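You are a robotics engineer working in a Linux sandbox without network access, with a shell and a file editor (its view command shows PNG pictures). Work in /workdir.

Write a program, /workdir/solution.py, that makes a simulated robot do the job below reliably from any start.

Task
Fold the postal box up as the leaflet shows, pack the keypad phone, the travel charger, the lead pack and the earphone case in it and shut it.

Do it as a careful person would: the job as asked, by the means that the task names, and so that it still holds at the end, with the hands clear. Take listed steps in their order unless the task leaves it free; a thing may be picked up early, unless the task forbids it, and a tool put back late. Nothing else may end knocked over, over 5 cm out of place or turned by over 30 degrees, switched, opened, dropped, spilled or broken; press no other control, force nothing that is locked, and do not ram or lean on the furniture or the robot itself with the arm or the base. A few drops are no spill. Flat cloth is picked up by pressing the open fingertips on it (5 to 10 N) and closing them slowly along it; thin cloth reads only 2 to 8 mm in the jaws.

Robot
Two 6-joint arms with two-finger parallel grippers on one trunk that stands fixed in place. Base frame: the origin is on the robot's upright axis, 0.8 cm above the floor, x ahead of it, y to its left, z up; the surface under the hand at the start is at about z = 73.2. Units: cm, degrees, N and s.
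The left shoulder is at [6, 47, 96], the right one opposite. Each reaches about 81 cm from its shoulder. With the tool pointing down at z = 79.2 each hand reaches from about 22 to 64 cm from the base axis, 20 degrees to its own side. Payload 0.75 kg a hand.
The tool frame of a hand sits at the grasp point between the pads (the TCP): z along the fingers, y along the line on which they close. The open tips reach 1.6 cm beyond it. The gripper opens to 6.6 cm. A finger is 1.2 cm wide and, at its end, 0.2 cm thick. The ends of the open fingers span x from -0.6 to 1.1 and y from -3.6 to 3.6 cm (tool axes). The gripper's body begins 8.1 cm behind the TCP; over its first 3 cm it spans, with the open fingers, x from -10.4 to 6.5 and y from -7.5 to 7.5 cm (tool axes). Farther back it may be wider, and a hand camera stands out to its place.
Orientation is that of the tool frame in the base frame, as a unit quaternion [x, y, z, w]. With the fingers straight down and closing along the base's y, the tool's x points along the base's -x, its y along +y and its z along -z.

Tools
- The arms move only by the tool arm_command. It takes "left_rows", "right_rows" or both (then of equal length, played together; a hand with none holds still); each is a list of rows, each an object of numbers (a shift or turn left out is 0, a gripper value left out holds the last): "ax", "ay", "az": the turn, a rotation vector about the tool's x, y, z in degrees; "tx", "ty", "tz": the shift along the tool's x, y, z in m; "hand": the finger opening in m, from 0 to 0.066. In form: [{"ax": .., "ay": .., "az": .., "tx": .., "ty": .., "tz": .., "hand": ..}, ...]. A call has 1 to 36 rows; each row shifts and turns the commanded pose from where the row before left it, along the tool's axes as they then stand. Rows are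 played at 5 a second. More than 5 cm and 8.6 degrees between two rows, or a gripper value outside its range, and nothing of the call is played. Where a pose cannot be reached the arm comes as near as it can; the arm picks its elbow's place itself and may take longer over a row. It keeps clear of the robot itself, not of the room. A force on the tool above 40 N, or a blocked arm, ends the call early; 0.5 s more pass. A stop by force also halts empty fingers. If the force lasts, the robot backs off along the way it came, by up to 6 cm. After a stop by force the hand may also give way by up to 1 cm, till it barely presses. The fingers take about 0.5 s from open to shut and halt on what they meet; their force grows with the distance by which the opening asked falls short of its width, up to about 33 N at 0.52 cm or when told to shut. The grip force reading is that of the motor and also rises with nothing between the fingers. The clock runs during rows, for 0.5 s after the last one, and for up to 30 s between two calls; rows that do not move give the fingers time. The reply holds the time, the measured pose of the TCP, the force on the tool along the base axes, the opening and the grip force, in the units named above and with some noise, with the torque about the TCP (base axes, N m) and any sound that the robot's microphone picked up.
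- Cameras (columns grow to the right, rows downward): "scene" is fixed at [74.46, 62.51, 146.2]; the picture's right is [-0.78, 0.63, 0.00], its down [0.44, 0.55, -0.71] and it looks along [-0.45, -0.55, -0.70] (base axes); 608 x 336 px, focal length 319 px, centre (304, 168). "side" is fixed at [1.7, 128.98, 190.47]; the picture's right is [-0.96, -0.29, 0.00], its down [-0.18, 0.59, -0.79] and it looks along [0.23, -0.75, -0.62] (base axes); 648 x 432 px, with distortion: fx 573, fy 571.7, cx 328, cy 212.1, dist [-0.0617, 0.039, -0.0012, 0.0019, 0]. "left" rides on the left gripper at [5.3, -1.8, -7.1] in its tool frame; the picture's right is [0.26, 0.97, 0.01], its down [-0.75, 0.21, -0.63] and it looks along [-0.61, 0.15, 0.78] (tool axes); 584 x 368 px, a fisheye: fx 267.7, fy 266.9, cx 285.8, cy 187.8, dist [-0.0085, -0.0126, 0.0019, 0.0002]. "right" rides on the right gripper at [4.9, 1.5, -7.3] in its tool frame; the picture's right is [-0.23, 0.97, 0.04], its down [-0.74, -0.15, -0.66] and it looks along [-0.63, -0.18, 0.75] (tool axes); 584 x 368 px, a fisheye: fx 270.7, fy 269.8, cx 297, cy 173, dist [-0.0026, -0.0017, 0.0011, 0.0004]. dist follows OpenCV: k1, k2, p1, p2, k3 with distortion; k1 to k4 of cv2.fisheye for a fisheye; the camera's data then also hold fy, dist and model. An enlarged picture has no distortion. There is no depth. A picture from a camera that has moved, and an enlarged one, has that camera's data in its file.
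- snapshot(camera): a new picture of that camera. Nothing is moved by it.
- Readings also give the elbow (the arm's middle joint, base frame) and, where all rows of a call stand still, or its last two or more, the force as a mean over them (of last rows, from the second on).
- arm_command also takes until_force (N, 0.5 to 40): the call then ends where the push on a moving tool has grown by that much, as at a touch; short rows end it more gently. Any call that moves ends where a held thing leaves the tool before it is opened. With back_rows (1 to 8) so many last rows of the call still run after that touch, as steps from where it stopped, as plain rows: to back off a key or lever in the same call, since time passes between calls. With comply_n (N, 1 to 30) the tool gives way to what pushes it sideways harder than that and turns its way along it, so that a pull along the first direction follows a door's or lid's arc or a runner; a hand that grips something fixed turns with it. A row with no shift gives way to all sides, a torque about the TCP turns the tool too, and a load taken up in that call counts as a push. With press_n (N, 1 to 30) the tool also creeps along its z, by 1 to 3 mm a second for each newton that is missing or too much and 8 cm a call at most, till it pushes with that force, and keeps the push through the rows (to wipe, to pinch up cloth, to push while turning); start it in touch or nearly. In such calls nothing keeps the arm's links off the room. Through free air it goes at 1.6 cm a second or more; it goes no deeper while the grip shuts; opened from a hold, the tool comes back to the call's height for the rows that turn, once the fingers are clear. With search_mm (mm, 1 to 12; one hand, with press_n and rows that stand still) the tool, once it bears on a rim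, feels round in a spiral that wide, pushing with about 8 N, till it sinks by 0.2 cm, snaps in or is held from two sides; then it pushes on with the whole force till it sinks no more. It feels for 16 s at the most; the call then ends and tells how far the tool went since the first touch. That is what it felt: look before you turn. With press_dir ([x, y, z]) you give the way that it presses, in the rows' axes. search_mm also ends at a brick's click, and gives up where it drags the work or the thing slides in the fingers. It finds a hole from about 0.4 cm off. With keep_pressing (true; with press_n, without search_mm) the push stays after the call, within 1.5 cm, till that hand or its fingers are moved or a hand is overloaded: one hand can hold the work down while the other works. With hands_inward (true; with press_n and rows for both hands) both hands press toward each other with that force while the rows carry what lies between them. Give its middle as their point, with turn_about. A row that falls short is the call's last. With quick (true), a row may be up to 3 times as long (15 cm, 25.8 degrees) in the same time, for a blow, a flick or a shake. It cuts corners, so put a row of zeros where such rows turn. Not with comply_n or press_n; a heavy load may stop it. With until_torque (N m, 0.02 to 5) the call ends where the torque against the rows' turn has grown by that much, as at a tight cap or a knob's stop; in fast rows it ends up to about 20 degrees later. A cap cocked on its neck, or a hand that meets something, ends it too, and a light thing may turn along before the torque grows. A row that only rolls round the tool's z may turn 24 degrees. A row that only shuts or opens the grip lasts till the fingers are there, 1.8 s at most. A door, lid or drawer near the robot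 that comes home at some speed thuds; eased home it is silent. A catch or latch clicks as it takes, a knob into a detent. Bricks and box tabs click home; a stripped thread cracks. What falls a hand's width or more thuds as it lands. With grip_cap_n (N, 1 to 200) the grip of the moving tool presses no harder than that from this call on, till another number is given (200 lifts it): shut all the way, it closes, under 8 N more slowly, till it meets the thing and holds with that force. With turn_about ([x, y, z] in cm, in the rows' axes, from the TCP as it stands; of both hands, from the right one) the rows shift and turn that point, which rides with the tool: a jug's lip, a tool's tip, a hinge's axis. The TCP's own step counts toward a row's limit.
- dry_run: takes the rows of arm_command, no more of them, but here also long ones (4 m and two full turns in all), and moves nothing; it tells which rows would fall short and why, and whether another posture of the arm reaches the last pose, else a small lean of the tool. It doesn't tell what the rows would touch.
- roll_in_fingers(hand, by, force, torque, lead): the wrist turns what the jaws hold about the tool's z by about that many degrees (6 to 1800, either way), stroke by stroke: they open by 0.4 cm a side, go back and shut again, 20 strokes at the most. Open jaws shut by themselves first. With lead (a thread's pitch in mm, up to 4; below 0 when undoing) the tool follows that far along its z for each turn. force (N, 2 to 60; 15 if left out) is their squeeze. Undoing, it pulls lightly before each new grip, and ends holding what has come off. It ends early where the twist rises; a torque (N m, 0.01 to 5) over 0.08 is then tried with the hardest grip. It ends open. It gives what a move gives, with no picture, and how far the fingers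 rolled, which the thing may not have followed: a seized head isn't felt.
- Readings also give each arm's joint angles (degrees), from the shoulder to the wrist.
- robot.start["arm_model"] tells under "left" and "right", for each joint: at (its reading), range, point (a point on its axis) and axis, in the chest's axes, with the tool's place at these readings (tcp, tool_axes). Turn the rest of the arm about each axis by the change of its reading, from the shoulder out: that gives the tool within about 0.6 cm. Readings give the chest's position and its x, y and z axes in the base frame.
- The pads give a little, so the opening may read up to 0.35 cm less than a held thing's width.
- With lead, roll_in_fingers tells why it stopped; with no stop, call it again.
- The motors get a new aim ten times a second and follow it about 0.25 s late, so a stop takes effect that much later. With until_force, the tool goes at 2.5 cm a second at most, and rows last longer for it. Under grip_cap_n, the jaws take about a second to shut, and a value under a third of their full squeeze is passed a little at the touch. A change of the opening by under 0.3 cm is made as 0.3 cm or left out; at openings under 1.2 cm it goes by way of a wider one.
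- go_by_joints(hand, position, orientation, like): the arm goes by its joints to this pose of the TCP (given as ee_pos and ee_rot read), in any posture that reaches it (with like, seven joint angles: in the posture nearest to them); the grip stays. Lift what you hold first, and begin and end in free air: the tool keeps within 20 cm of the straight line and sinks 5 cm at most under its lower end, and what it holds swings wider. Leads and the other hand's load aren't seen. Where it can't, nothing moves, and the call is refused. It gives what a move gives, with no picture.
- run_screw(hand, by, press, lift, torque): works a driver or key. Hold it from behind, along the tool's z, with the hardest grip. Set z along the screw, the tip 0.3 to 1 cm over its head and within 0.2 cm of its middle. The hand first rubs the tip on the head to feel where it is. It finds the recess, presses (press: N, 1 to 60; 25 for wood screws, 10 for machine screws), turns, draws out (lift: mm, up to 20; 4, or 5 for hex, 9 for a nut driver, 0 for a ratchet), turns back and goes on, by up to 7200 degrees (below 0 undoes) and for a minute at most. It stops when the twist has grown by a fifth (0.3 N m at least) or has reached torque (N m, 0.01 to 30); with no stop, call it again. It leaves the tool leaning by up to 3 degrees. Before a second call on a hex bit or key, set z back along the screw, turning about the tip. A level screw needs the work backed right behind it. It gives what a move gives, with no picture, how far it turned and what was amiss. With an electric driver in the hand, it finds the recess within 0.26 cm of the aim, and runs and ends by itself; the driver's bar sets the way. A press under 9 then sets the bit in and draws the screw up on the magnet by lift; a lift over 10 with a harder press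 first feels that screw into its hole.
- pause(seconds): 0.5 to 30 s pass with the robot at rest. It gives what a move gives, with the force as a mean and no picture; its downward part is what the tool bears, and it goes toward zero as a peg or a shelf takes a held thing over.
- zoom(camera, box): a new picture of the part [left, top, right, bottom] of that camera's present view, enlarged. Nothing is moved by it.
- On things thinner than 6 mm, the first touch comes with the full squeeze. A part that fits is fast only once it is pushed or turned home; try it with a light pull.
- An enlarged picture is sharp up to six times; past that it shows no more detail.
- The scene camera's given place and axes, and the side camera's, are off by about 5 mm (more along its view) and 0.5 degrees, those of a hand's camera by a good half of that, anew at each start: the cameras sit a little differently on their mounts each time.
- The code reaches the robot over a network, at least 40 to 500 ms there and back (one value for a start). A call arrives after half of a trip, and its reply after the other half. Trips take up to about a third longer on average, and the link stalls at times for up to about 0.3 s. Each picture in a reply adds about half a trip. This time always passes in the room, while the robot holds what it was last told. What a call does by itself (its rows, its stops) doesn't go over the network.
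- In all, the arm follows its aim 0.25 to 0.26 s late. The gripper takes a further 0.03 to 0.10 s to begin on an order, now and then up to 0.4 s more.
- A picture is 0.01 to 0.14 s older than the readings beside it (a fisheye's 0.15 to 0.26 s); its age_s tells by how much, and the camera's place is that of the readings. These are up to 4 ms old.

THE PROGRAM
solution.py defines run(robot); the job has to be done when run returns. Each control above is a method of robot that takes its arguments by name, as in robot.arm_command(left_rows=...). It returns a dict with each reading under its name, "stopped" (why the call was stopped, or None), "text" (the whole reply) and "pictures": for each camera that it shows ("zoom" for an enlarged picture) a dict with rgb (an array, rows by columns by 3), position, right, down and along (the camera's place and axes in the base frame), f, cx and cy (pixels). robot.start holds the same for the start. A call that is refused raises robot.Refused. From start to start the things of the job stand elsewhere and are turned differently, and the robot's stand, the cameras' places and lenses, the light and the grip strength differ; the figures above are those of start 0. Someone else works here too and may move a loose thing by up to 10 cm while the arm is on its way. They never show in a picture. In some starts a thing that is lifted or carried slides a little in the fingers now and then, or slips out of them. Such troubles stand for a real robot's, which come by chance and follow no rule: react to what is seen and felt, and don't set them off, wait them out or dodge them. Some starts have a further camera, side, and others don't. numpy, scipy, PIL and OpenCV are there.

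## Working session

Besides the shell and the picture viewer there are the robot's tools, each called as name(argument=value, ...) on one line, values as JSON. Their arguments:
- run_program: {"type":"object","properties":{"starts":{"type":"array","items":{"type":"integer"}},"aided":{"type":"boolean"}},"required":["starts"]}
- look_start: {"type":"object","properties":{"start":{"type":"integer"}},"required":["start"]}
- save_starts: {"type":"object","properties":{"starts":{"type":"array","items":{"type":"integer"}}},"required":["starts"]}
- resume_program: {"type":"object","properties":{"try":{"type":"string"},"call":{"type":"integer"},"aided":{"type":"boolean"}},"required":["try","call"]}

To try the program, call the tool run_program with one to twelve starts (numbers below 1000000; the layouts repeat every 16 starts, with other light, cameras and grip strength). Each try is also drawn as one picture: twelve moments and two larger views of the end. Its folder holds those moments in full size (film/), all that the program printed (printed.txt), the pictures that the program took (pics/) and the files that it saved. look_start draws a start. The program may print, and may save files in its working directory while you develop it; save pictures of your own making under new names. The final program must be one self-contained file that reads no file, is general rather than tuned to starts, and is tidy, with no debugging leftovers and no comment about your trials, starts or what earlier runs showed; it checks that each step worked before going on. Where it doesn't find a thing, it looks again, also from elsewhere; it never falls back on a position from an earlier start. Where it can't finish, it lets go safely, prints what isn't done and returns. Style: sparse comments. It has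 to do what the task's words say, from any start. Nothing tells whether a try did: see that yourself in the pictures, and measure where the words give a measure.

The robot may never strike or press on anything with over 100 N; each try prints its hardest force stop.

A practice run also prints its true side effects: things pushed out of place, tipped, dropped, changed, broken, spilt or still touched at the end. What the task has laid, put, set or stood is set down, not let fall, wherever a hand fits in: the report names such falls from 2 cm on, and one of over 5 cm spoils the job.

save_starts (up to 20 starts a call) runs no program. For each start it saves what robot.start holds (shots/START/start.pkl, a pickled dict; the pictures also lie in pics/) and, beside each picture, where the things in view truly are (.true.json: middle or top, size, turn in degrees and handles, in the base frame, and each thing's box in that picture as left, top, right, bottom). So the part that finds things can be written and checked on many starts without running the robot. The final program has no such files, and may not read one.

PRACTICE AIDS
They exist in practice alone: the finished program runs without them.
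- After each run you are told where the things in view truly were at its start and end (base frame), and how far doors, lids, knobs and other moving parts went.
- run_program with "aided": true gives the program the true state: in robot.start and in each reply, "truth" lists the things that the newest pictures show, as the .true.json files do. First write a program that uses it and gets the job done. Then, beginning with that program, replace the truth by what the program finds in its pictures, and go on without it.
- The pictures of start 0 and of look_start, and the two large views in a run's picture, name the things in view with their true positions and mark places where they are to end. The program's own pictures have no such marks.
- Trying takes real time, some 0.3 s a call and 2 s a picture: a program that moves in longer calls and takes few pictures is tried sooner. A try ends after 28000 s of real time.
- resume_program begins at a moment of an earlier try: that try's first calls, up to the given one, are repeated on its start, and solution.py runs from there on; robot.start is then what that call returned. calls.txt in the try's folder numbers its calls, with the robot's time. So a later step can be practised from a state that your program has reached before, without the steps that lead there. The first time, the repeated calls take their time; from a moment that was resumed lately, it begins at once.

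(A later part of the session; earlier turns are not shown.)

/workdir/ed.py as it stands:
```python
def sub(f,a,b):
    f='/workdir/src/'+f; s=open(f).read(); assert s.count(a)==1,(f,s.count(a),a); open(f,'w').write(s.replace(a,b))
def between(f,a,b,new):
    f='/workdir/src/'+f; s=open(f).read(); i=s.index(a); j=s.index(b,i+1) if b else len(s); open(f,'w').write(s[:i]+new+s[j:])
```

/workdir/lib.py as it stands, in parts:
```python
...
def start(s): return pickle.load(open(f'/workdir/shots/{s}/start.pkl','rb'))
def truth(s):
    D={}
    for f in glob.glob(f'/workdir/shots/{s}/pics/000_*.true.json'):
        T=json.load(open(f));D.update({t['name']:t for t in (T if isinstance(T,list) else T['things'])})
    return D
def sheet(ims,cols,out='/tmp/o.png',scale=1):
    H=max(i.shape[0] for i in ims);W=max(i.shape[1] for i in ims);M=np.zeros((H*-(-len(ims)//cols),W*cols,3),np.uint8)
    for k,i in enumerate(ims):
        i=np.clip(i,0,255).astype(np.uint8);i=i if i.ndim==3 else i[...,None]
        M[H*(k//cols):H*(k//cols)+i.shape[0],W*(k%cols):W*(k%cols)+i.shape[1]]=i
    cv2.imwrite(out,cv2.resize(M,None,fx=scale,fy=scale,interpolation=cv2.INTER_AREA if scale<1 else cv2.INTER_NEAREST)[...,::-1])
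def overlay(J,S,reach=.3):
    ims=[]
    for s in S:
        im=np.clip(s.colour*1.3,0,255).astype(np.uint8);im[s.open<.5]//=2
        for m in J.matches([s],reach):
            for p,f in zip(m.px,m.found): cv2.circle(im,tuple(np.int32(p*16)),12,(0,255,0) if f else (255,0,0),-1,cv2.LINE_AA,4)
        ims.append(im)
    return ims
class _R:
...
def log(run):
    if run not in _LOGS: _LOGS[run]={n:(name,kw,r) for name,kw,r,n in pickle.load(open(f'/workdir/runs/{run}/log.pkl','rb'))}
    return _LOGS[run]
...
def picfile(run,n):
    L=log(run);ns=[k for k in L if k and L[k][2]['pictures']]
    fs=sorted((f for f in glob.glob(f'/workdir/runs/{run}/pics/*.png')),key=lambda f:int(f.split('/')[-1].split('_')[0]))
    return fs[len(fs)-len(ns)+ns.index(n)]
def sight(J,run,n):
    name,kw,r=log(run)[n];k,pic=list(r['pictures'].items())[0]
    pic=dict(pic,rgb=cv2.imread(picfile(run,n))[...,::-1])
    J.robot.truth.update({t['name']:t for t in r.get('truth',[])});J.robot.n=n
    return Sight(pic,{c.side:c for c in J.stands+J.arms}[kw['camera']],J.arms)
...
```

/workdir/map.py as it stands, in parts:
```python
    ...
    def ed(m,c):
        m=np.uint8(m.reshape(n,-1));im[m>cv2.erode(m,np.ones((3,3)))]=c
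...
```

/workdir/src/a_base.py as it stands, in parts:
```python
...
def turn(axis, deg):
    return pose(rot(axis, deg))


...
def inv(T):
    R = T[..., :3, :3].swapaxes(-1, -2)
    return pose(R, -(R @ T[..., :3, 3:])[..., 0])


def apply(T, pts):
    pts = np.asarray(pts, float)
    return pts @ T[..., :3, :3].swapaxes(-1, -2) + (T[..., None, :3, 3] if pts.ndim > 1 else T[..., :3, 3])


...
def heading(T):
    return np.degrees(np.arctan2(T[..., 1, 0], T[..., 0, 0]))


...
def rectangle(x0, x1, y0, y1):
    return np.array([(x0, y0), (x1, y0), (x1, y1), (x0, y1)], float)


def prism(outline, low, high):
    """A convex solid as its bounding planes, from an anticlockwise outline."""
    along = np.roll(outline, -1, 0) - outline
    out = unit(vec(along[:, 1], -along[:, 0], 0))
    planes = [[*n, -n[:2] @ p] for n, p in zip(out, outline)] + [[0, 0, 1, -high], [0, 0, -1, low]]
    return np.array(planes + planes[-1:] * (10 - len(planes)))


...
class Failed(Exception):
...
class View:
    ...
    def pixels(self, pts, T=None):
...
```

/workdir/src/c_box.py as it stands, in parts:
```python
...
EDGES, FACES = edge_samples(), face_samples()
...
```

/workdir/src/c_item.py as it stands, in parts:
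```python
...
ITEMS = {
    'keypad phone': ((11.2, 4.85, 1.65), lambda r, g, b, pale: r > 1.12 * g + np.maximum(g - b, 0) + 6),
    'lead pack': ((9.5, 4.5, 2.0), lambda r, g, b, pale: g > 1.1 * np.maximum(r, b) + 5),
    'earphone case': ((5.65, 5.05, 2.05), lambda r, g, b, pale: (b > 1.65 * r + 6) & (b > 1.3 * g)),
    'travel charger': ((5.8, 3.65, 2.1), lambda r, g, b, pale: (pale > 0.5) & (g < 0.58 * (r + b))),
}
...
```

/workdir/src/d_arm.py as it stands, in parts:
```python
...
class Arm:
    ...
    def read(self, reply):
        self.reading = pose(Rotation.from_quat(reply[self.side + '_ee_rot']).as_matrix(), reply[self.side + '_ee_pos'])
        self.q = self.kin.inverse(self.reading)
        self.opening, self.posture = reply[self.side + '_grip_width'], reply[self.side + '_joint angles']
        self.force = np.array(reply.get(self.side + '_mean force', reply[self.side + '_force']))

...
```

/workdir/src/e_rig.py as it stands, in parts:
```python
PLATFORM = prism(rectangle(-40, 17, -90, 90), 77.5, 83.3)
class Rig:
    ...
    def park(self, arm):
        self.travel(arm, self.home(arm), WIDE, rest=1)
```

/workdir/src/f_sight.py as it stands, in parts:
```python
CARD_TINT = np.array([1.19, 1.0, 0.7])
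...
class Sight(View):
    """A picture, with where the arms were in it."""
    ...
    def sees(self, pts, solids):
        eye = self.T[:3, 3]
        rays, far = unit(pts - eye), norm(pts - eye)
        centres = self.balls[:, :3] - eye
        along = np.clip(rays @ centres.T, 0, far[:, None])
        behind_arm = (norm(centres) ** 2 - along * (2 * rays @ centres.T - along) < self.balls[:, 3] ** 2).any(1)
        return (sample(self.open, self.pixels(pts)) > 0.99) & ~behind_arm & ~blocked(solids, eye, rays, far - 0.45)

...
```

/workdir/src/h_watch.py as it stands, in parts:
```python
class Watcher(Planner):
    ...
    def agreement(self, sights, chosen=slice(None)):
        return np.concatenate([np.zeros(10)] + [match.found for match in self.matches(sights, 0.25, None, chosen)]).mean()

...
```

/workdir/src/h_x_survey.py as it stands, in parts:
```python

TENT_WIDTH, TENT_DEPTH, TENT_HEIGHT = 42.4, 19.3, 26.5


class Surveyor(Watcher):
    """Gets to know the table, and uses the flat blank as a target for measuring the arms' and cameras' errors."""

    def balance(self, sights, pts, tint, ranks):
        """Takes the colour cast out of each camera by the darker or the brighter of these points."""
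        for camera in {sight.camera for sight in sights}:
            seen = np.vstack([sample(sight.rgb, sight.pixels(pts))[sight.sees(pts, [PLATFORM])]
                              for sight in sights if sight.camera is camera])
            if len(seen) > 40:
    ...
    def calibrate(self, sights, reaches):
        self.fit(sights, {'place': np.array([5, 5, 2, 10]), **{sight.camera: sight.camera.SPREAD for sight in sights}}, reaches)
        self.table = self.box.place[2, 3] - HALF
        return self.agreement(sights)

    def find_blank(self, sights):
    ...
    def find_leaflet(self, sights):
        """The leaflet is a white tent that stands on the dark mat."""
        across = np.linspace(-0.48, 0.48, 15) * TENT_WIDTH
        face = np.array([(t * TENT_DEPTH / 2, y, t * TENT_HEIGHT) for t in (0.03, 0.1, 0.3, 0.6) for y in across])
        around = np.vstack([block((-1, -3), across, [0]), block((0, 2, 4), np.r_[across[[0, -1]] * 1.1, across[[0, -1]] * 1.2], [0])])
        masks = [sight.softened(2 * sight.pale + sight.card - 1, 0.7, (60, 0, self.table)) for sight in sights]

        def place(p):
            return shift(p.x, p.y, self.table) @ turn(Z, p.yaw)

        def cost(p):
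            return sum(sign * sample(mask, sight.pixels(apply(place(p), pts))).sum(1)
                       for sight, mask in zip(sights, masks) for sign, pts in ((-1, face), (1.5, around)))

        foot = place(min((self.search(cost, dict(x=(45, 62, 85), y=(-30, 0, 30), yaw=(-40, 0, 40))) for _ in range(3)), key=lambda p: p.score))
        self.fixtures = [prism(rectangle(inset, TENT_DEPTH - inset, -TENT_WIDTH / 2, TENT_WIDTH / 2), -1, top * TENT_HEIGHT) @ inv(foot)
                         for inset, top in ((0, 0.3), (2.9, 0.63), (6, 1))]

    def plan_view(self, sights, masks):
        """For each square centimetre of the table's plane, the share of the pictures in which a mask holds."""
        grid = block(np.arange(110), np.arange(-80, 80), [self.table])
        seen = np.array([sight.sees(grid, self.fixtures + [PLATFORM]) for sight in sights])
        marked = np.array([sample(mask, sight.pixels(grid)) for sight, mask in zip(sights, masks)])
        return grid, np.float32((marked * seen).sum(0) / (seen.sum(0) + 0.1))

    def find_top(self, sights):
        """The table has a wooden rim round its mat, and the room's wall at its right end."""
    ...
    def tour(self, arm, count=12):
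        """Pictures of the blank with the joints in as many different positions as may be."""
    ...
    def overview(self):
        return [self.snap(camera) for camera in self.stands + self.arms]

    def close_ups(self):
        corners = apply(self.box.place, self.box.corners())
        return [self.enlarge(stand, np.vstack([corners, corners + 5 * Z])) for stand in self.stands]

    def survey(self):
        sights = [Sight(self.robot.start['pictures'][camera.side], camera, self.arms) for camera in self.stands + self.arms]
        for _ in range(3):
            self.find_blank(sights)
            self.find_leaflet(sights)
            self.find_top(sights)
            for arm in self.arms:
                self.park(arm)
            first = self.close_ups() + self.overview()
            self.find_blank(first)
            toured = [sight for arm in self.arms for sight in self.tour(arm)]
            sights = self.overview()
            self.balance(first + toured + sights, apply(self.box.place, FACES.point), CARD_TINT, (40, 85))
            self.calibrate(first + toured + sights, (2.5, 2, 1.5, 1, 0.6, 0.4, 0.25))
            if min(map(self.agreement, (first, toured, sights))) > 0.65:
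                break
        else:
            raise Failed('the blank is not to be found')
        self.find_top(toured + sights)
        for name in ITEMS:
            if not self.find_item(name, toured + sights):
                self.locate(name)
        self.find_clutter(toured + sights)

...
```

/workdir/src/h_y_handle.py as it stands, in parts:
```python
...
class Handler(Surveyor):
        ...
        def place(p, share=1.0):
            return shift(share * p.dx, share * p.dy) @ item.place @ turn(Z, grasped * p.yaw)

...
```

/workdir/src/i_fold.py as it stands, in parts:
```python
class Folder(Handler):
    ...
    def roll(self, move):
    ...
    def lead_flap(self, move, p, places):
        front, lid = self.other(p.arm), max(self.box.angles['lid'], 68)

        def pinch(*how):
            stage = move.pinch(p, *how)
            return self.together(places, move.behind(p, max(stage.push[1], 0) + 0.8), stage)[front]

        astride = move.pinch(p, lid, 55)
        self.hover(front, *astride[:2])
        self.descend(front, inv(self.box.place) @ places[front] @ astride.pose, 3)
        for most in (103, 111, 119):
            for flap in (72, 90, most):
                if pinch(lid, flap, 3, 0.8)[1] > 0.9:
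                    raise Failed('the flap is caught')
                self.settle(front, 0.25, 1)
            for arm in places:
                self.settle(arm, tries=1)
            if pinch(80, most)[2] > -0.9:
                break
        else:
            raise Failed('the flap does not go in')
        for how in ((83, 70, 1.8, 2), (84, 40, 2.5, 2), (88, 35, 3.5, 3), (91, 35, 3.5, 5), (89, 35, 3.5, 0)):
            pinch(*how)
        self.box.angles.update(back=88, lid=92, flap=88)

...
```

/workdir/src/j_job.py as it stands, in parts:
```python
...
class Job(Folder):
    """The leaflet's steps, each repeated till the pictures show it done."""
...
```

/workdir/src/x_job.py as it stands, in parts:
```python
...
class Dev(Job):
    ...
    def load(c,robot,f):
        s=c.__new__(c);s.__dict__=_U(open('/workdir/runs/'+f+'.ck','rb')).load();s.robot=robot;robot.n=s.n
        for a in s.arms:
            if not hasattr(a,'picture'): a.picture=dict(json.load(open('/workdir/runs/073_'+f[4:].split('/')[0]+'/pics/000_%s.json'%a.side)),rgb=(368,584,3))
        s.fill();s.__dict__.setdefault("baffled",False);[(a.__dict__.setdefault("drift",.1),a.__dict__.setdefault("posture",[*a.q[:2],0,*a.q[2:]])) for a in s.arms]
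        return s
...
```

```bash
cd /workdir && cat runs/092_start118/dev.txt | cut -c1-150 | tail -22
```

```text
CK 914 Shut back 152 t=1469
 plan along=-0.0 pitch=0.2 lean=-62.0 spin=180.0 hpitch=4.7 hspin=180.0 fault=0.0 score=0.0 right
  look 920 [42.4 -7.1] 179.0 d0.08 ag0.86  rim=84/79! inner=95/100! wing+=92/88!
    . 929 back 46/48 lid 10/9 flap 63 e [-0.1 -0.2  0.1] w 6.58 m0.0  box [ 0.1 -0.1  0. ] -1 0 
    . 930 back 65/63 lid 10/13 flap 63 e [-0.1  0.1 -0.2] w 6.58 m-0.4  box [ 0.1 -0.1  0. ] -1 0 
    . 931 back 84/81 lid 10/16 flap 63 e [ 0.  -0.1 -0.1] w 6.58 m-0.3  box [ 0.1 -0.1  0. ] -1 0 
    . 932 back 90/90 lid 24/22 flap 63 e [-0.2 -0.1 -0.1] w 6.58 m-0.5  box [ 0.1 -0.3  0. ] -1 0 
    . 933 back 90/90 lid 43/44 flap 63 e [-0.1 -0.2 -0. ] w 6.6 m-0.7  box [ 0.1 -0.4  0. ] -1 0 
    . 934 back 90/91 lid 62/60 flap 63 e [-0.1 -0.2 -0. ] w 6.6 m-0.8  box [ 0.1 -0.4  0. ] -1 0 
    . 935 back 90/91 lid 62/62 flap 63 e [-0.1  0.1 -0.1] w 6.6 m0.0  box [ 0.1 -0.3  0. ] -1 0 
  look 940 [42.5 -6.9] 179.0 d0.23 ag0.68  rim=84/79! back ear-=87/94! back ear+=86/94! inner=95/100! wing+=92/88!
    . 946 back 90/90 lid 68/70 flap 72/70 flap 70 e [-0.1 -0.1 -0.4] w 5.15 m0.0  box [ 0.2 -0.4  0. ] -1 0 
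    . 948 back 90/90 lid 68/69 flap 90/98 flap 98 e [0.1 0.  0.1] w 4.58 m0.0  box [ 0.2 -0.7  0. ] 0 0 
    . 949 back 90/89 lid 68/67 flap 103/121 flap 121 e [0.4 0.4 0.3] w 4.11 m0.0  box [ 0.4 -1.   0. ] 0 0 
    . 953 back 90/88 lid 80/79 flap 103/121 flap 121 e [0.4 0.5 0.5] w 4.11 m0.0  box [ 0.4 -1.1  0. ] 0 0 
    . 954 back 90/90 lid 83/82 flap 70/95 flap 95 e [ 0.1 -0.2  0.2] w 4.21 m0.0  box [ 0.4 -1.1  0. ] 0 0 
    . 955 back 90/88 lid 84/85 flap 40/92 flap 92 e [-0.4 -0.3  0.2] w 5.43 m0.0  box [ 0.4 -1.1  0. ] 0 0 
    . 956 back 90/89 lid 88/90 flap 35/89 flap 89 e [-0.5 -0.5 -0.2] w 6.45 m0.0  box [ 0.4 -1.1  0. ] 0 0 
    . 957 back 90/89 lid 91/93 flap 35/87 flap 87 e [-0.4 -0.6 -0.2] w 6.45 m0.0  box [ 0.4 -1.1  0. ] 0 0 
    . 958 back 90/89 lid 89/93 flap 35/87 flap 87 e [-0.5 -0.5 -0.1] w 6.45 m0.0  box [ 0.4 -1.1  0. ] 0 0 
  look 968 [42.3 -6. ] -180.0 d0.19 ag0.93  back=90/89 lid=89/93! back ear+=86/90! wing+=92/88! rim=84/79! inner=95/100!
END {'back ear+': 90.3, 'back': 89.1, 'back ear-': 89.6, 'wing+': 87.9, 'side+': 89.5, 'lid': 93.2, 'front ear+': 89.6, 'rim': 79.2, 'front': 89.5, 'i
```

```bash
cd /workdir && python3 - <<'E'
exec(open('/workdir/ed.py').read())
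sub('i_fold.py','(103, 111, 119)','(99, 108, 117)')
E
cat lib.py; head -30 runs/089_start105/dev.txt | cut -c1-200; ls runs/089_start105/pics | wc -l; ls runs/089_start105/pics | head; cat fake.py
```

```text
import glob,json,pickle,sys,time,os
for _f in sorted(glob.glob('/workdir/src/[a-w]_*.py'))+['/workdir/src/x_dev.py','/workdir/src/x_job.py']: exec(compile(open(_f).read(),_f,'exec'))
np.set_printoptions(precision=2,suppress=True,linewidth=200)
STARTS=sorted(int(d.split('/')[-1]) for d in glob.glob('/workdir/shots/*'))
def start(s): return pickle.load(open(f'/workdir/shots/{s}/start.pkl','rb'))
def truth(s):
    D={}
    for f in glob.glob(f'/workdir/shots/{s}/pics/000_*.true.json'):
        T=json.load(open(f));D.update({t['name']:t for t in (T if isinstance(T,list) else T['things'])})
    return D
def sheet(ims,cols,out='/tmp/o.png',scale=1):
    H=max(i.shape[0] for i in ims);W=max(i.shape[1] for i in ims);M=np.zeros((H*-(-len(ims)//cols),W*cols,3),np.uint8)
    for k,i in enumerate(ims):
        i=np.clip(i,0,255).astype(np.uint8);i=i if i.ndim==3 else i[...,None]
        M[H*(k//cols):H*(k//cols)+i.shape[0],W*(k%cols):W*(k%cols)+i.shape[1]]=i
    cv2.imwrite(out,cv2.resize(M,None,fx=scale,fy=scale,interpolation=cv2.INTER_AREA if scale<1 else cv2.INTER_NEAREST)[...,::-1])
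def overlay(J,S,reach=.3):
    ims=[]
    for s in S:
        im=np.clip(s.colour*1.3,0,255).astype(np.uint8);im[s.open<.5]//=2
        for m in J.matches([s],reach):
            for p,f in zip(m.px,m.found): cv2.circle(im,tuple(np.int32(p*16)),12,(0,255,0) if f else (255,0,0),-1,cv2.LINE_AA,4)
        ims.append(im)
    return ims
class _R:
    class Refused(Exception): pass
_LOGS={}
def log(run):
    if run not in _LOGS: _LOGS[run]={n:(name,kw,r) for name,kw,r,n in pickle.load(open(f'/workdir/runs/{run}/log.pkl','rb'))}
    return _LOGS[run]
def looks(run): return sorted(int(f.split('look')[-1][:-3]) for f in glob.glob(f'/workdir/runs/{run}/look*.ck'))
def picfile(run,n):
    L=log(run);ns=[k for k in L if k and L[k][2]['pictures']]
    fs=sorted((f for f in glob.glob(f'/workdir/runs/{run}/pics/*.png')),key=lambda f:int(f.split('/')[-1].split('_')[0]))
    return fs[len(fs)-len(ns)+ns.index(n)]
def sight(J,run,n):
    name,kw,r=log(run)[n];k,pic=list(r['pictures'].items())[0]
    pic=dict(pic,rgb=cv2.imread(picfile(run,n))[...,::-1])
    J.robot.truth.update({t['name']:t for t in r.get('truth',[])});J.robot.n=n
    return Sight(pic,{c.side:c for c in J.stands+J.arms}[kw['camera']],J.arms)
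def relook(run,n,extra=0,name='look'):
    r=_R();J=Dev.load(r,f'{run}/{name}{n}');L=log(run);r.truth={t['name']:t for t in L[n][2].get('truth',[])};S=[]
    while n+1 in L:
        n+=1
        if L[n][0] in('zoom','snapshot'): S.append(sight(J,run,n))
        elif extra and L[n+1][0]=='snapshot':
            extra-=1
            for a in J.arms: a.read(L[n][2])
        else: break
    return J,S
def trueangles(J): return {k:v for k,v in J.tangles(J.robot.truth.values()).items()}
def crop(s,im,pt,r,size=400):
    c=s.pixels(pt);h=r*s.f[0]/norm(pt-s.T[:3,3]);k=size/2/h
    return cv2.warpAffine(im,np.array([[k,0,size/2-k*c[0]],[0,k,size/2-k*c[1]]]),(size,size),flags=cv2.INTER_CUBIC)
the blank is not to be found
the blank is not to be found
survey 553 [0.06 0.25 0.09]
DONE survey 553 t=1300
CK 553 Sweep side- 171 t=1300
 plan along=-0.6 pitch=-23.1 lean=-32.2 last_lean=-8.4 spin=0.0 hx=4.3 hy=-0.3 hturn=91.4 hlean=-7.2 hpitch=28.7 fault=0.2 score=0.4 left
  look 566 [32.4  2.9] -164.0 d0.14 ag0.85  
    . 571   e [0.  0.1 0. ] w 6.6 m0.0  box [0.  0.1 0. ] 0 0 
    . 572 side- 38/4  e [ 6.3  2.2 -0.3] w 6.6 m0.0  box [-0.1  0.2  0. ] 0 0 
    . 573   e [ 0.1 -0.  -0.5] w 6.6 m0.0  box [-0.1  0.2  0. ] 0 0 
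  look 576 [32.5  2.8] -164.0 d0.10 ag0.86  side-=3/4 front ear-=1/0 back ear-=-0/0
    . 581   e [1.4 0.5 0.3] w 6.6 m0.0  box [-0.   0.1  0. ] 0 0 
    . 582 side- 38/76  e [ 3.   1.  -0.6] w 6.6 m0.0  box [-0.   0.1  0. ] 0 0 
    . 583   e [ 0.1  0.2 -0.1] w 6.6 m0.0  box [-0.   0.1  0. ] 0 0 
  look 586 [32.5  2.8] -164.0 d0.07 ag0.82  side-=38/38 front ear-=0/0 back ear-=-1/0
    . 591 side- 48/46  e [ 0.  -0.2 -0.6] w 6.6 m0.0  box [-0.1  0.   0. ] 0 0 
    . 592 side- 67/69  e [ 0.1 -0.2 -0.5] w 6.6 m0.4  box [-0.   0.1  0. ] 0 0 
    . 593 side- 87/83  e [-0.3 -0.2 -0.3] w 6.6 m0.5  box [-0.   0.1  0. ] 0 0 
    . 594 side- 107/109  e [ 0.1 -0.2 -0. ] w 5.17 m0.7  box [-0.   0.1  0. ] 0 0 
    . 595 side- 127/134  e [ 0.6 -0.1 -0. ] w 3.35 m0.5  box [-0.   0.1  0. ] 0 0 
    . 596 side- 146/142  e [ 0.2 -0.1  0.4] w 3.12 m-0.1  box [-0.   0.1  0. ] 0 0 
    . 597 side- 166/151  e [ 0.1 -0.1  0.8] w 3.05 m0.1  box [-0.   0.1  0. ] 0 0 
    . 598 side- 171/161  e [ 0.3 -0.1  0.5] w 3.02 m2.3  box [-0.   0.1  0. ] 0 0 
    . 599 side- 171/161  e [ 0.3 -0.1  0.5] w 3.05 m3.7  box [-0.   0.1  0. ] 0 0 
    . 600 side- 171/161  e [ 0.3 -0.1  0.5] w 3.05 m5.1  box [-0.   0.1  0. ] 0 0 
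    . 601 side- 79/93  e [ 0.  -0.2 -0.1] w 6.55 m0.0  box [-0.   0.1  0. ] 0 0 
  look 607 [32.5  2.7] -164.0 d0.06 ag0.89  side-=92/93 front ear-=-42/-42 back ear-=-41/-42
CK 607 Sweep side+ 171 t=1404
 place [32.5  2.7] -164.0 -> [41.6  2.1] -107.0 fault 0.6
  look 616 [32.5  2.7] -164.0 d0.06 ag0.89  
1106
000_left.json
000_left.png
000_right.json
000_right.png
000_scene.json
000_scene.png
000_side.json
000_side.png
004_zoom.json
004_zoom.png
# offline planning test: python fake.py START...  (ideal arms, no contacts, no pictures)
import os;os.environ['OMP_NUM_THREADS']=os.environ['OPENBLAS_NUM_THREADS']='1'
import sys,pickle,os,numpy as np,traceback,time,json,glob
os.makedirs('/tmp/fk',exist_ok=True);os.chdir('/tmp/fk')
sys.path.insert(0,'/workdir');import solution as S
exec(open('/workdir/old/x_world.py').read(),S.__dict__)
class Fake:
    class Refused(Exception): pass
    def __init__(s,st): s.start=pickle.load(open(f'/workdir/shots/{st}/start.pkl','rb'));s.n=0;s.truth={};s.st=st
class F(S.Dev):
    rows=0
    def send(self,tracks,rest=0,**o):
        self.robot.n+=1
        for arm,track in tracks.items():
            od=arm.divided([arm.order(*step) for step in track]);self.rows+=len(od)
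            for row in arm.rows(od,len(od)): assert np.isfinite(list(row.values())).all()
            Q=np.array([arm.q]+[t[0] for t in track]);lo,hi=arm.kin.limits.T
            if np.abs(np.diff(Q,axis=0)).max()>30 or (Q[1:]<lo-1).any() or (Q[1:]>hi+1).any(): print('   LIMIT',[f.name for f in traceback.extract_stack()[-5:-1]],np.abs(np.diff(Q,axis=0)).max().round(),np.maximum(lo-Q,Q-hi).max(0).clip(0).round())
            arm.q=arm.aim;arm.opening=4.4 if o.get('grip_cap_n')==9 or arm.load and arm.asked==0 else arm.asked
    def dump(s,n): pass
    def realign(s,a): a.drift=0
    def look(s,loose=None):
        for k in [n for g in loose or () for n in g.names]:
            s.box.angles[k]=max(s.box.angles[k],S.set_after(s.lastbent.get(k,0))+(3 if k[:4] in('wing','side') else 0),63*(loose[0].low==83))
    def note(s,arm,stage,more=0):
        for k,v in (stage.bent or {}).items(): s.lastbent[k]=max(s.lastbent.get(k,0),v)
        s.heard='click'
    def overview(s): return []
    def snap(s,c): return None
    def find_item(s,n,*x): return True
    def locate(s,n): return s.items[n]
    def survey(s):
        s.lastbent={};S.world(s,s.robot.st);a,b=s.top[:2];d=S.unit(b-a);m=a+d*(0-a[1])/d[1];n=np.array([-d[1],d[0]]);s.top=np.array([m-d*58,m+d*58,m+d*58+n*70,m-d*58+n*70])
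        for f in glob.glob(f'/workdir/shots/{s.robot.st}/pics/000_*.true.json'):
            T=json.load(open(f))
            for t in T if isinstance(T,list) else T['things']:
                if t['name'] in S.ITEMS: s.items[t['name']]=S.Item(t['name'],S.shift(*t['centre'][:2],s.table)@S.turn(S.Z,t['yaw']+90),[t['size'][i] for i in (1,0,2)])
        r=Fake(s.robot.st);K=S.Job(r);V=[S.Sight(r.start['pictures'][c.side],c,K.arms) for c in K.stands+K.arms];K.find_blank(V);K.find_leaflet(V);K.find_top(V);s.top,s.walls=K.top,K.walls
        for a in s.arms: s.park(a)
for st in sys.argv[1:]:
    t0=time.time();print('=====',st);J=F(Fake(int(st)))
    try: J.go()
    except Exception: traceback.print_exc(limit=-3,file=sys.stdout)
    print('END',st,J.step,'cpu %.0f'%(time.time()-t0),'calls',J.robot.n,'rows',J.rows,flush=True)
```

```bash
cd /workdir && cat > replay.py <<'E'
exec(open('/workdir/lib.py').read())
class Replay:
    class Refused(Exception): pass
    def __init__(s,run,side=False):
        s.run=run;s.L=log(run);s.n=0;s.truth={}
        st=s.L[0][2];s.start={**st,'pictures':{k:dict(v,rgb=cv2.imread(f'/workdir/runs/{run}/pics/000_{k}.png')[...,::-1]) for k,v in st['pictures'].items() if side or k!='side'}}
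        s.truth.update({t['name']:t for t in st.get('truth',[])})
    def __getattr__(s,name):
        def f(**kw):
            s.n+=1;nm,k,r=s.L[s.n];assert nm==name,(s.n,nm,name)
            s.truth.update({t['name']:t for t in r.get('truth',[])})
            if r['pictures']: r={**r,'pictures':{a:dict(b,rgb=cv2.imread(picfile(s.run,s.n))[...,::-1]) for a,b in r['pictures'].items()}}
            return r
        return f
E
cat > /tmp/a.py <<'E'
exec(open('/workdir/replay.py').read())
J=Job(Replay('089_start105'))
S=[Sight(J.robot.start['pictures'][c.side],c,J.arms) for c in J.stands+J.arms]
print(J.find_blank(S),J.box.place[:3,3],heading(J.box.place),J.robot.truth['postal box'])
J.find_leaflet(S);J.find_top(S);print(J.top,[t for k,t in J.robot.truth.items() if 'leaf' in k]);print(J.fixtures[0][:4])
for a in J.arms: J.park(a)
first=J.close_ups()+J.overview();print(J.find_blank(first),J.box.place[:3,3],heading(J.box.place))
toured=[s for a in J.arms for s in J.tour(a)];last=J.overview()
J.balance(first+toured+last,apply(J.box.place,FACES.point),CARD_TINT,(40,85));J.calibrate(first+toured+last,(2.5,2,1.5,1,.6,.4,.25))
print([J.agreement(x) for x in (first,toured,last)],[round(J.agreement([x]),2) for x in first+toured+last])
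sheet(overlay(J,S+first+last[:2]),3,scale=.8)
E
python3 /tmp/a.py
```

```text
0.8138528138528138 [32.41  2.69 74.87] -164.25325738259818 {'name': 'postal box', 'centre': [32.4, 2.6, 74.9], 'size': [22.3, 17.3, 0.3], 'yaw': -164.0, 'tilt': 0, 'foot_top_z': [74.8, 75.1]}
[[ 29.88 -63.69]
 [ 98.68 -51.18]
 [ 77.36  66.04]
 [  8.55  53.52]] []
[[ -0.07  -1.     0.   -13.84]
 [  1.    -0.07   0.   -78.26]
 [  0.07   1.     0.   -28.56]
 [ -1.     0.07   0.    58.96]]
0.5994236311239193 [32.6   2.86 76.24] -164.45680944947452
[np.float64(0.6324324324324324), np.float64(0.7617912029676736), np.float64(0.6282527881040892)] [np.float64(0.52), np.float64(0.56), np.float64(0.71), np.float64(0.6), np.float64(0.78), np.float64(0.8), np.float64(0.67), np.float64(0.66), np.float64(0.79), np.float64(0.55), np.float64(0.6), np.float64(0.56), np.float64(0.66), np.float64(0.82), np.float64(0.89), np.float64(0.81), np.float64(0.89), np.float64(0.71), np.float64(0.78), np.float64(0.81), np.float64(0.61), np.float64(0.68), np.float64(0.66), np.float64(0.74), np.float64(0.47), np.float64(0.73), np.float64(0.73), np.float64(0.82), np.float64(0.52), np.float64(0.67), np.float64(0.59)]
```

View /tmp/o.png

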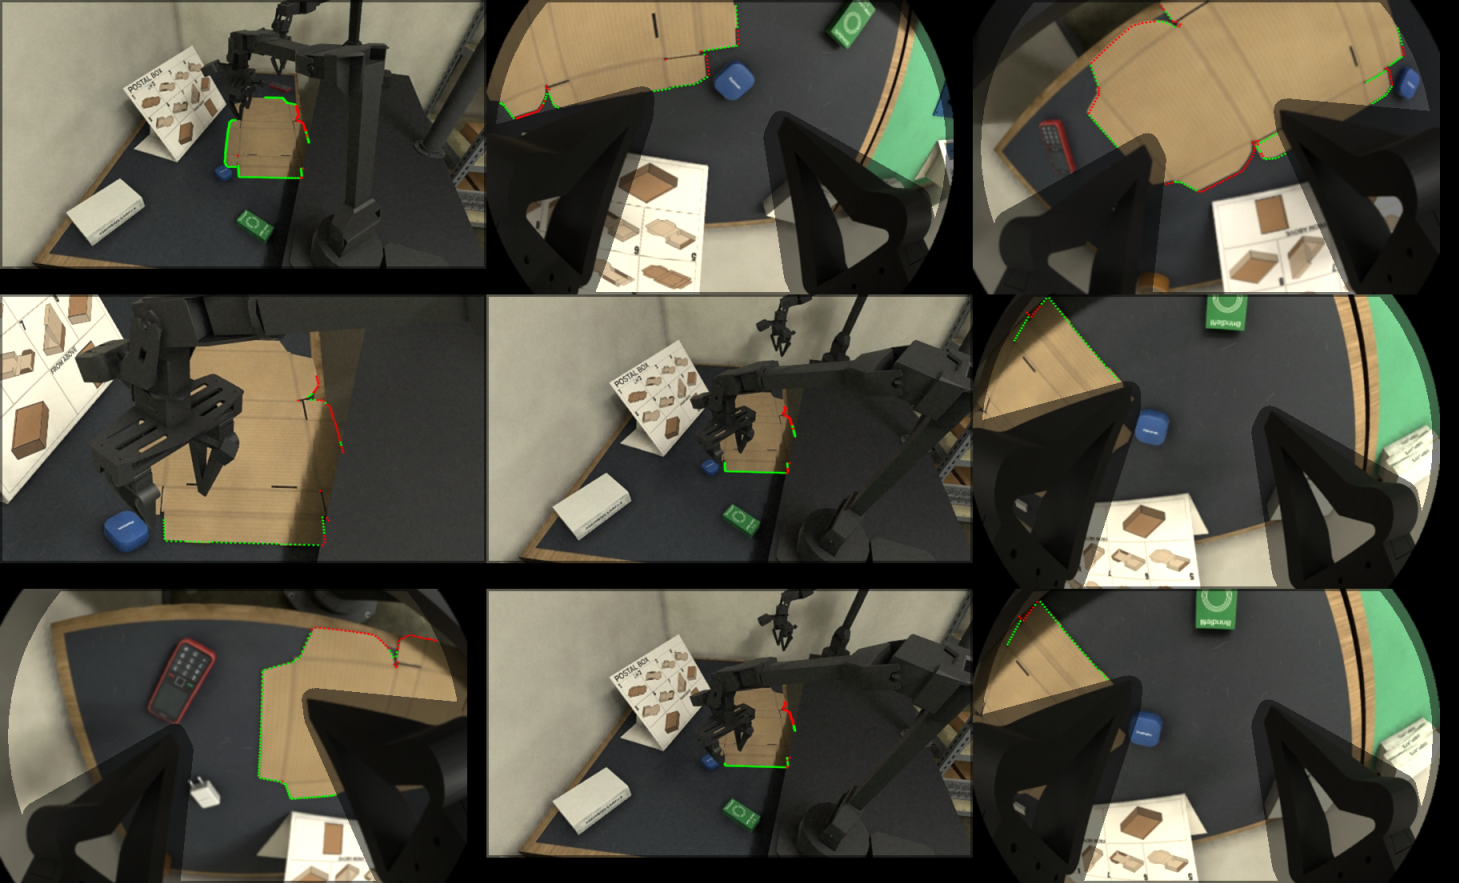

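```bash
cd /workdir && python3 - <<'E'
exec(open('/workdir/ed.py').read())
between('h_x_survey.py',"        self.fixtures = [prism(rectangle(inset","    def plan_view",'''        self.fixtures = [TENT @ inv(foot)]

''')
sub('h_x_survey.py',"TENT_WIDTH, TENT_DEPTH, TENT_HEIGHT = 42.4, 19.3, 26.5\n","""TENT_WIDTH, TENT_DEPTH, TENT_HEIGHT = 42.4, 19.3, 26.5
TENT = prism(np.array([(0, 0), (1, 0), (0.51, 1), (0.49, 1)]) * (TENT_DEPTH, TENT_HEIGHT), -TENT_WIDTH / 2, TENT_WIDTH / 2) @ turn(X, -90)
""")
between('h_x_survey.py',"    def survey(self)","        for name in ITEMS:",'''    def survey(self):
        sights = self.overview()
        for _ in range(3):
            self.find_blank(sights)
            self.find_leaflet(sights)
            self.find_top(sights)
            early = self.close_ups()
            for arm in self.arms:
                self.park(arm)
            first = self.close_ups() + self.overview()
            self.find_blank(first)
            toured = [sight for arm in self.arms for sight in self.tour(arm)]
            sights = self.overview()
            every = early + first + toured + sights
            self.balance(every, apply(self.box.place, FACES.point), CARD_TINT, (40, 85))
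            self.calibrate(every, (2.5, 2, 1.5, 1, 0.6, 0.4, 0.25))
            if self.agreement(toured) > 0.65 and min(self.agreement(first), self.agreement(sights)) > 0.45:
                break
        else:
            raise Failed('the blank is not to be found')
        self.find_leaflet(every)
        self.find_top(toured + sights)
''')
E
cat > /tmp/a.py <<'E'
exec(open('/workdir/lib.py').read())
ims=[]
for run in sys.argv[1:]:
    n=min(int(f.split('/')[-1][:-3]) for f in glob.glob(f'/workdir/runs/{run}/[0-9]*.ck'))
    r=_R();r.truth={};J=Dev.load(r,f'{run}/{n}');L=log(run);S=[]
    for k in range(1,min(n,100)):
        if L[k][0]=='arm_command':
            for a in J.arms: a.read(L[k][2])
        elif L[k][0] in('zoom','snapshot') and len(S)<31: S.append(sight(J,run,k))
    old=J.fixtures[0][3];t=time.time();J.find_leaflet(S);T=inv(np.linalg.lstsq(TENT,J.fixtures[0],rcond=None)[0])
    print(run,len(S),'old',old.round(2),'new',np.r_[-T[:3,0],T[:3,0]@T[:3,3]].round(2),T[:2,3].round(1),'%.0f s'%(time.time()-t))
    P=apply(T,[(0,-21.2,0),(0,21.2,0),(9.5,21.2,26.5),(9.5,-21.2,26.5)]);pts=np.vstack([np.linspace(a,b,25) for a,b in zip(P,np.roll(P,-1,0))])
    for s in [S[1],max(S[4:28],key=lambda s:s.sees(pts,[PLATFORM]).sum())]:
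        im=s.rgb.copy()
        for p in s.pixels(pts): cv2.circle(im,tuple(np.int32(p*16)),20,(255,0,0),-1,cv2.LINE_AA,4)
        ims.append(im)
sheet(ims,4,scale=.6)
E
python3 /tmp/a.py 089_start{105,116,109,118,110,112}
```

```text
089_start105 31 old [-1.    0.02  0.   58.54] new [-1.    0.05 -0.   58.66] [59.   3.7] 1 s
089_start116 30 old [-0.99 -0.13  0.   53.15] new [-0.99 -0.11 -0.   53.69] [54.5 -4.5] 1 s
089_start109 31 old [-0.99  0.14  0.   67.33] new [-0.99  0.14 -0.   67.1 ] [ 64.9 -19.8] 1 s
089_start118 30 old [-0.94 -0.35  0.   67.5 ] new [-0.95 -0.33 -0.   67.44] [67.5 11.1] 1 s
089_start110 30 old [-0.96  0.27  0.   65.93] new [-0.96  0.27 -0.   65.71] [66.8 -5.2] 1 s
089_start112 30 old [-0.98  0.19  0.   63.86] new [-0.98  0.18 -0.   63.47] [62.8 -9.6] 1 s
```

View /tmp/o.png

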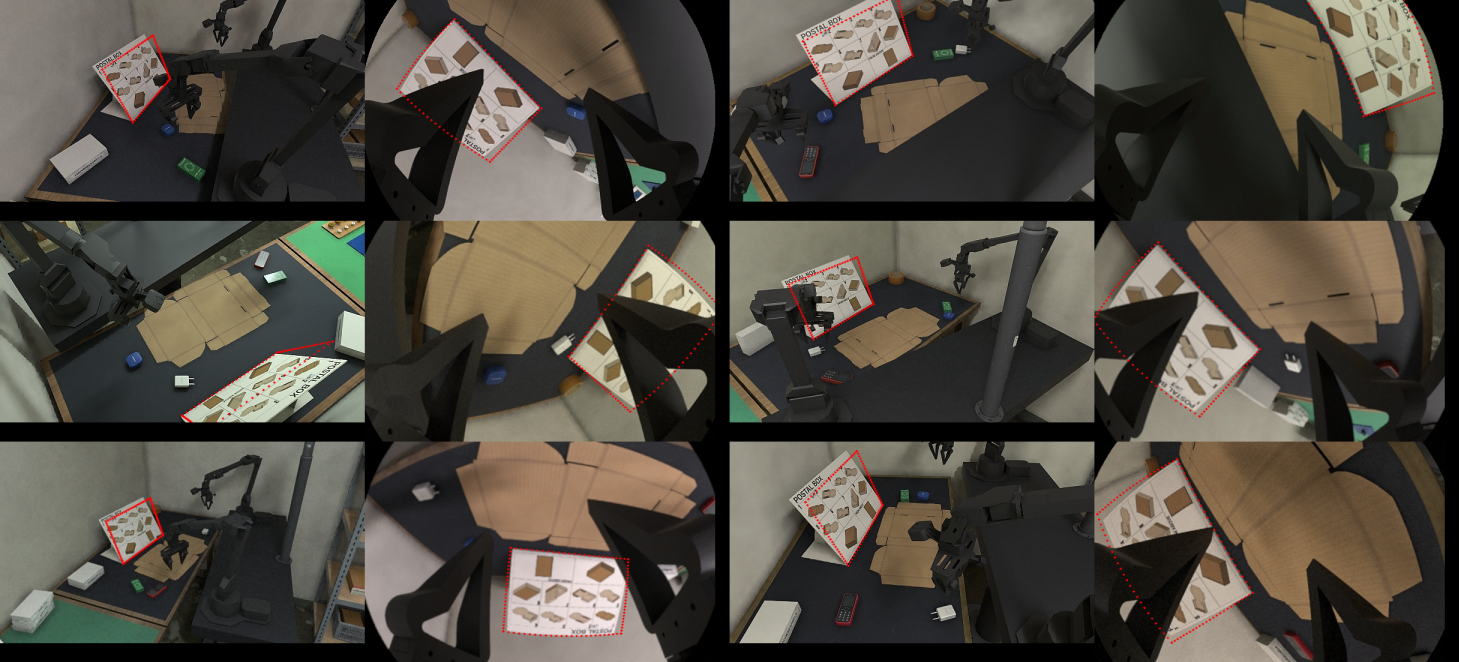

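```bash
cd /workdir && sed -i 's/TENT_WIDTH, TENT_DEPTH, TENT_HEIGHT = 42.4, 19.3, 26.5/TENT_WIDTH, TENT_DEPTH, TENT_HEIGHT = 42.4, 34.0, 25.0/' src/h_x_survey.py && sed -i 's/(9.5,21.2,26.5),(9.5,-21.2,26.5)/(17,21.2,25),(17,-21.2,25)/' /tmp/a.py && python3 /tmp/a.py 089_start{105,116,109,118,110,112}
```

```text
089_start105 31 old [-1.    0.02  0.   58.54] new [-1.    0.05 -0.   58.52] [58.8  3.6] 1 s
089_start116 30 old [-0.99 -0.13  0.   53.15] new [-0.99 -0.12 -0.   53.52] [54.4 -4.6] 1 s
089_start109 31 old [-0.99  0.14  0.   67.33] new [-0.99  0.14 -0.   66.81] [ 64.7 -19.8] 1 s
089_start118 30 old [-0.94 -0.35  0.   67.5 ] new [-0.95 -0.32 -0.   67.31] [67.3 11.3] 1 s
089_start110 30 old [-0.96  0.27  0.   65.93] new [-0.96  0.27 -0.   65.61] [66.7 -5.1] 1 s
089_start112 30 old [-0.98  0.19  0.   63.86] new [-0.98  0.17 -0.   63.34] [62.6 -9.7] 1 s
```

View /tmp/o.png

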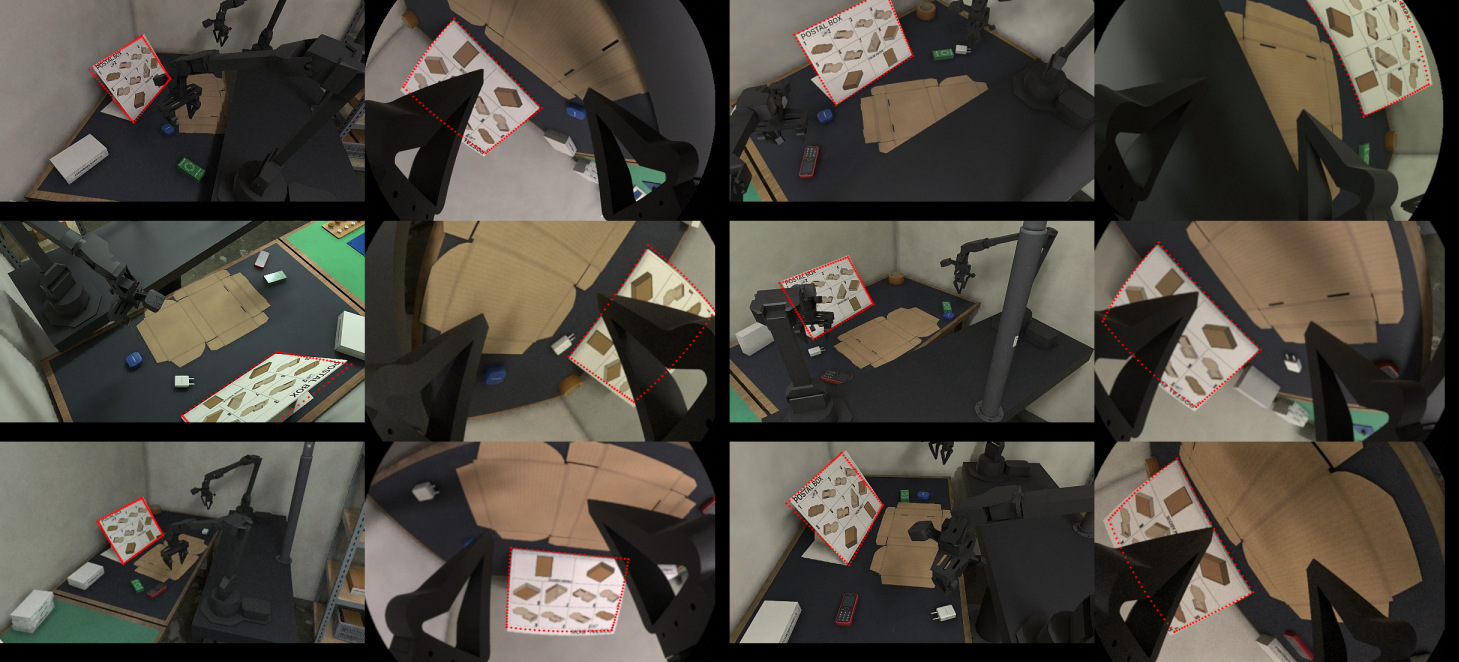

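```bash
cd /workdir && python3 - <<'E'
exec(open('/workdir/ed.py').read())
between('h_x_survey.py',"TENT_WIDTH, TENT_DEPTH","class Surveyor",'''SHEET_WIDTH, SHEET_LEAN, SHEET_HEIGHT = 42.6, 17.3, 26.5
LEAFLET = prism(np.array([(0, 0), (1.15, 0), (1.15, 1), (1, 1)]) * (SHEET_LEAN, SHEET_HEIGHT),
                -SHEET_WIDTH / 2, SHEET_WIDTH / 2) @ turn(X, -90)


''')
s=open('src/h_x_survey.py').read().replace('TENT_WIDTH','SHEET_WIDTH').replace('TENT_DEPTH / 2','SHEET_LEAN').replace('TENT_HEIGHT','SHEET_HEIGHT').replace('TENT @','LEAFLET @').replace('a white tent that stands on the dark mat','a white sheet that leans back on the dark mat')
open('src/h_x_survey.py','w').write(s)
E
grep -v "^    \." runs/089_start116/dev.txt | cut -c1-170 | head -40; cat map.py | head -30
```

```text
survey 61 [-0.07 -0.25 -0.03]
DONE survey 61 t=116
CK 61 Sweep side- 171 t=116
 plan along=-0.7 pitch=33.1 lean=-31.8 last_lean=-5.2 spin=180.0 hx=1.6 hy=-1.2 hturn=88.2 hlean=-0.2 hpitch=-34.4 fault=0.1 score=0.4 right
  look 74 [31.4 -5.8] 155.0 d0.03 ag0.89  
  look 84 [31.4 -5.7] 155.0 d0.06 ag0.88  side-=14/14 front ear-=-0/0 back ear-=-1/0
  look 105 [31.3 -5.7] 155.0 d0.10 ag0.88  side-=91/91 front ear-=-43/-41 back ear-=-40/-41
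CK 105 Sweep side+ 171 t=191
 place [31.3 -5.7] 155.0 -> [37.8 -6.2] -171.0 fault 4.7
  item 110 lead pack calls 2 err [0.1 0.1] -1 [0.3 0.3] box [-28.6  20.5] tilt 0
 transfer 110 lead pack [ 48.4 -36.4] -> [ 55.2 -50.5] dx=6.8 dy=-14.0 yaw=1.2 along=0.0 pitch=-0.5 spin=180.0 flip=180.0 fault=0.0 score=0.0 right
  look 149 [31.4 -5.7] 155.0 d0.12 ag0.72  
  look 157 [38.1 -6.1] 177.0 d0.02 ag0.92  
 place [38.1 -6.1] 177.0 -> [36.6 -2.1] -169.0 fault 5.2
  look 167 [38.1 -6.1] 177.0 d0.02 ag0.92  front ear-=-43/-31!
  look 180 [37.8 -5. ] -179.0 d0.03 ag0.90  front ear-=-43/-32!
 place [37.8 -5. ] -179.0 -> [ 38.9 -11.9] -172.0 fault 4.3
  item 185 travel charger calls 2 err [-0.1 -0. ] -1 [-0.  -0.2] box [-7.1 41.2] tilt 0
 transfer 185 travel charger [ 45.4 -46.1] -> [ 43.6 -54.1] dx=-1.8 dy=-8.0 yaw=0.8 along=0.0 pitch=0.3 spin=180.0 flip=0.0 fault=0.0 score=0.0 right
  look 221 [37.9 -5.1] -179.0 d0.06 ag0.95  
  look 229 [38.6 -7.8] -178.0 d0.05 ag0.95  
trying again: the hands find no room
  look 232 [38.6 -7.8] -178.0 d0.05 ag0.95  side+=-0/0 front ear+=-0/nan back ear+=-1/nan
CK 232 Sweep side+ 173 t=440
 place [38.6 -7.8] -178.0 -> [34.3  3.8] -119.0 fault 3.0
  look 252 [38.6 -7.9] -177.0 d0.07 ag0.91  front ear-=-43/-32!
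  look 260 [38.4 -4.9] -169.0 d0.16 ag0.89  
 place [38.4 -4.9] -169.0 -> [36.3  1.5] -103.0 fault 2.9
  look 270 [38.3 -4.8] -169.0 d0.23 ag0.86  front ear-=-43/-32!
  look 283 [37.2 -3. ] -156.0 d0.12 ag0.88  front ear-=-43/-32!
 place [37.2 -3. ] -156.0 -> [32.7  2.3] -106.0 fault 2.9
  look 291 [37.2 -3. ] -156.0 d0.11 ag0.86  front ear-=-43/-32!
  look 304 [35.5 -1.6] -146.0 d0.13 ag0.89  front ear-=-43/-32!
 plan along=-2.9 pitch=-34.8 lean=-28.9 last_lean=-8.3 spin=180.0 hx=0.9 hy=-3.1 hturn=-76.5 hlean=-0.8 hpitch=1.9 fault=3.2 score=3.9 right
  look 316 [35.5 -1.6] -146.0 d0.15 ag0.90  front ear-=-43/-32!
  look 326 [35.4 -1.5] -146.0 d0.14 ag0.87  side+=10/10 front ear+=0/0 back ear+=0/0 front ear-=-43/-32!
trying again: stopped in row 4 (right hand): the force on the tool passed its limit at 40 N (the readings are from after the stop); the commanded pose is now the measured
  look 339 [36.2 -0.9] -146.0 d0.21 ag0.87  side+=17/17 front ear+=-2/1 back ear+=-0/0 front ear-=-43/-32!
CK 339 Sweep side+ 175 t=644
 place [36.2 -0.9] -146.0 -> [33.8  1.1] -123.0 fault 2.7
exec(open('/workdir/lib.py').read())
def planmap(J,run):
    pic=dict(log(run)[0][2]['pictures']['scene'],rgb=cv2.imread(f'/workdir/runs/{run}/pics/000_scene.png')[...,::-1]);v=View(pic)
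    v2=View(dict(json.load(open(f'/workdir/runs/{run}/pics/000_side.json')),rgb=cv2.imread(f'/workdir/runs/{run}/pics/000_side.png')[...,::-1]))
    g=block(np.arange(110,0,-.33),np.arange(80,-80,-.33),[J.table]);n=len(np.arange(110,0,-.33))
    im=(sample(v.rgb,v.pixels(g).reshape(n,-1,2))//2+sample(v2.rgb,v2.pixels(g).reshape(n,-1,2))//2).copy()
    def ed(m,c):
        m=np.uint8(m.reshape(n,-1));im[m>cv2.erode(m,np.ones((3,3)))]=c
    ed(outside_by(J.top,g)<0,(0,255,0))
    for f in J.fixtures[:1]+J.fixtures[3:]: ed(distance([f],g)<0,(255,0,0))
    for f in J.things(): ed(distance([f],g)<0,(255,255,0))
    return im
if __name__=='__main__':
    ims=[]
    for run in sys.argv[1:]:
        J=Dev.load(_R(),f'{run}/look{looks(run)[0]}');im=planmap(J,run);cv2.putText(im,run[9:],(5,20),0,.7,(255,255,255),2);ims.append(im)
    sheet(ims,4)
```

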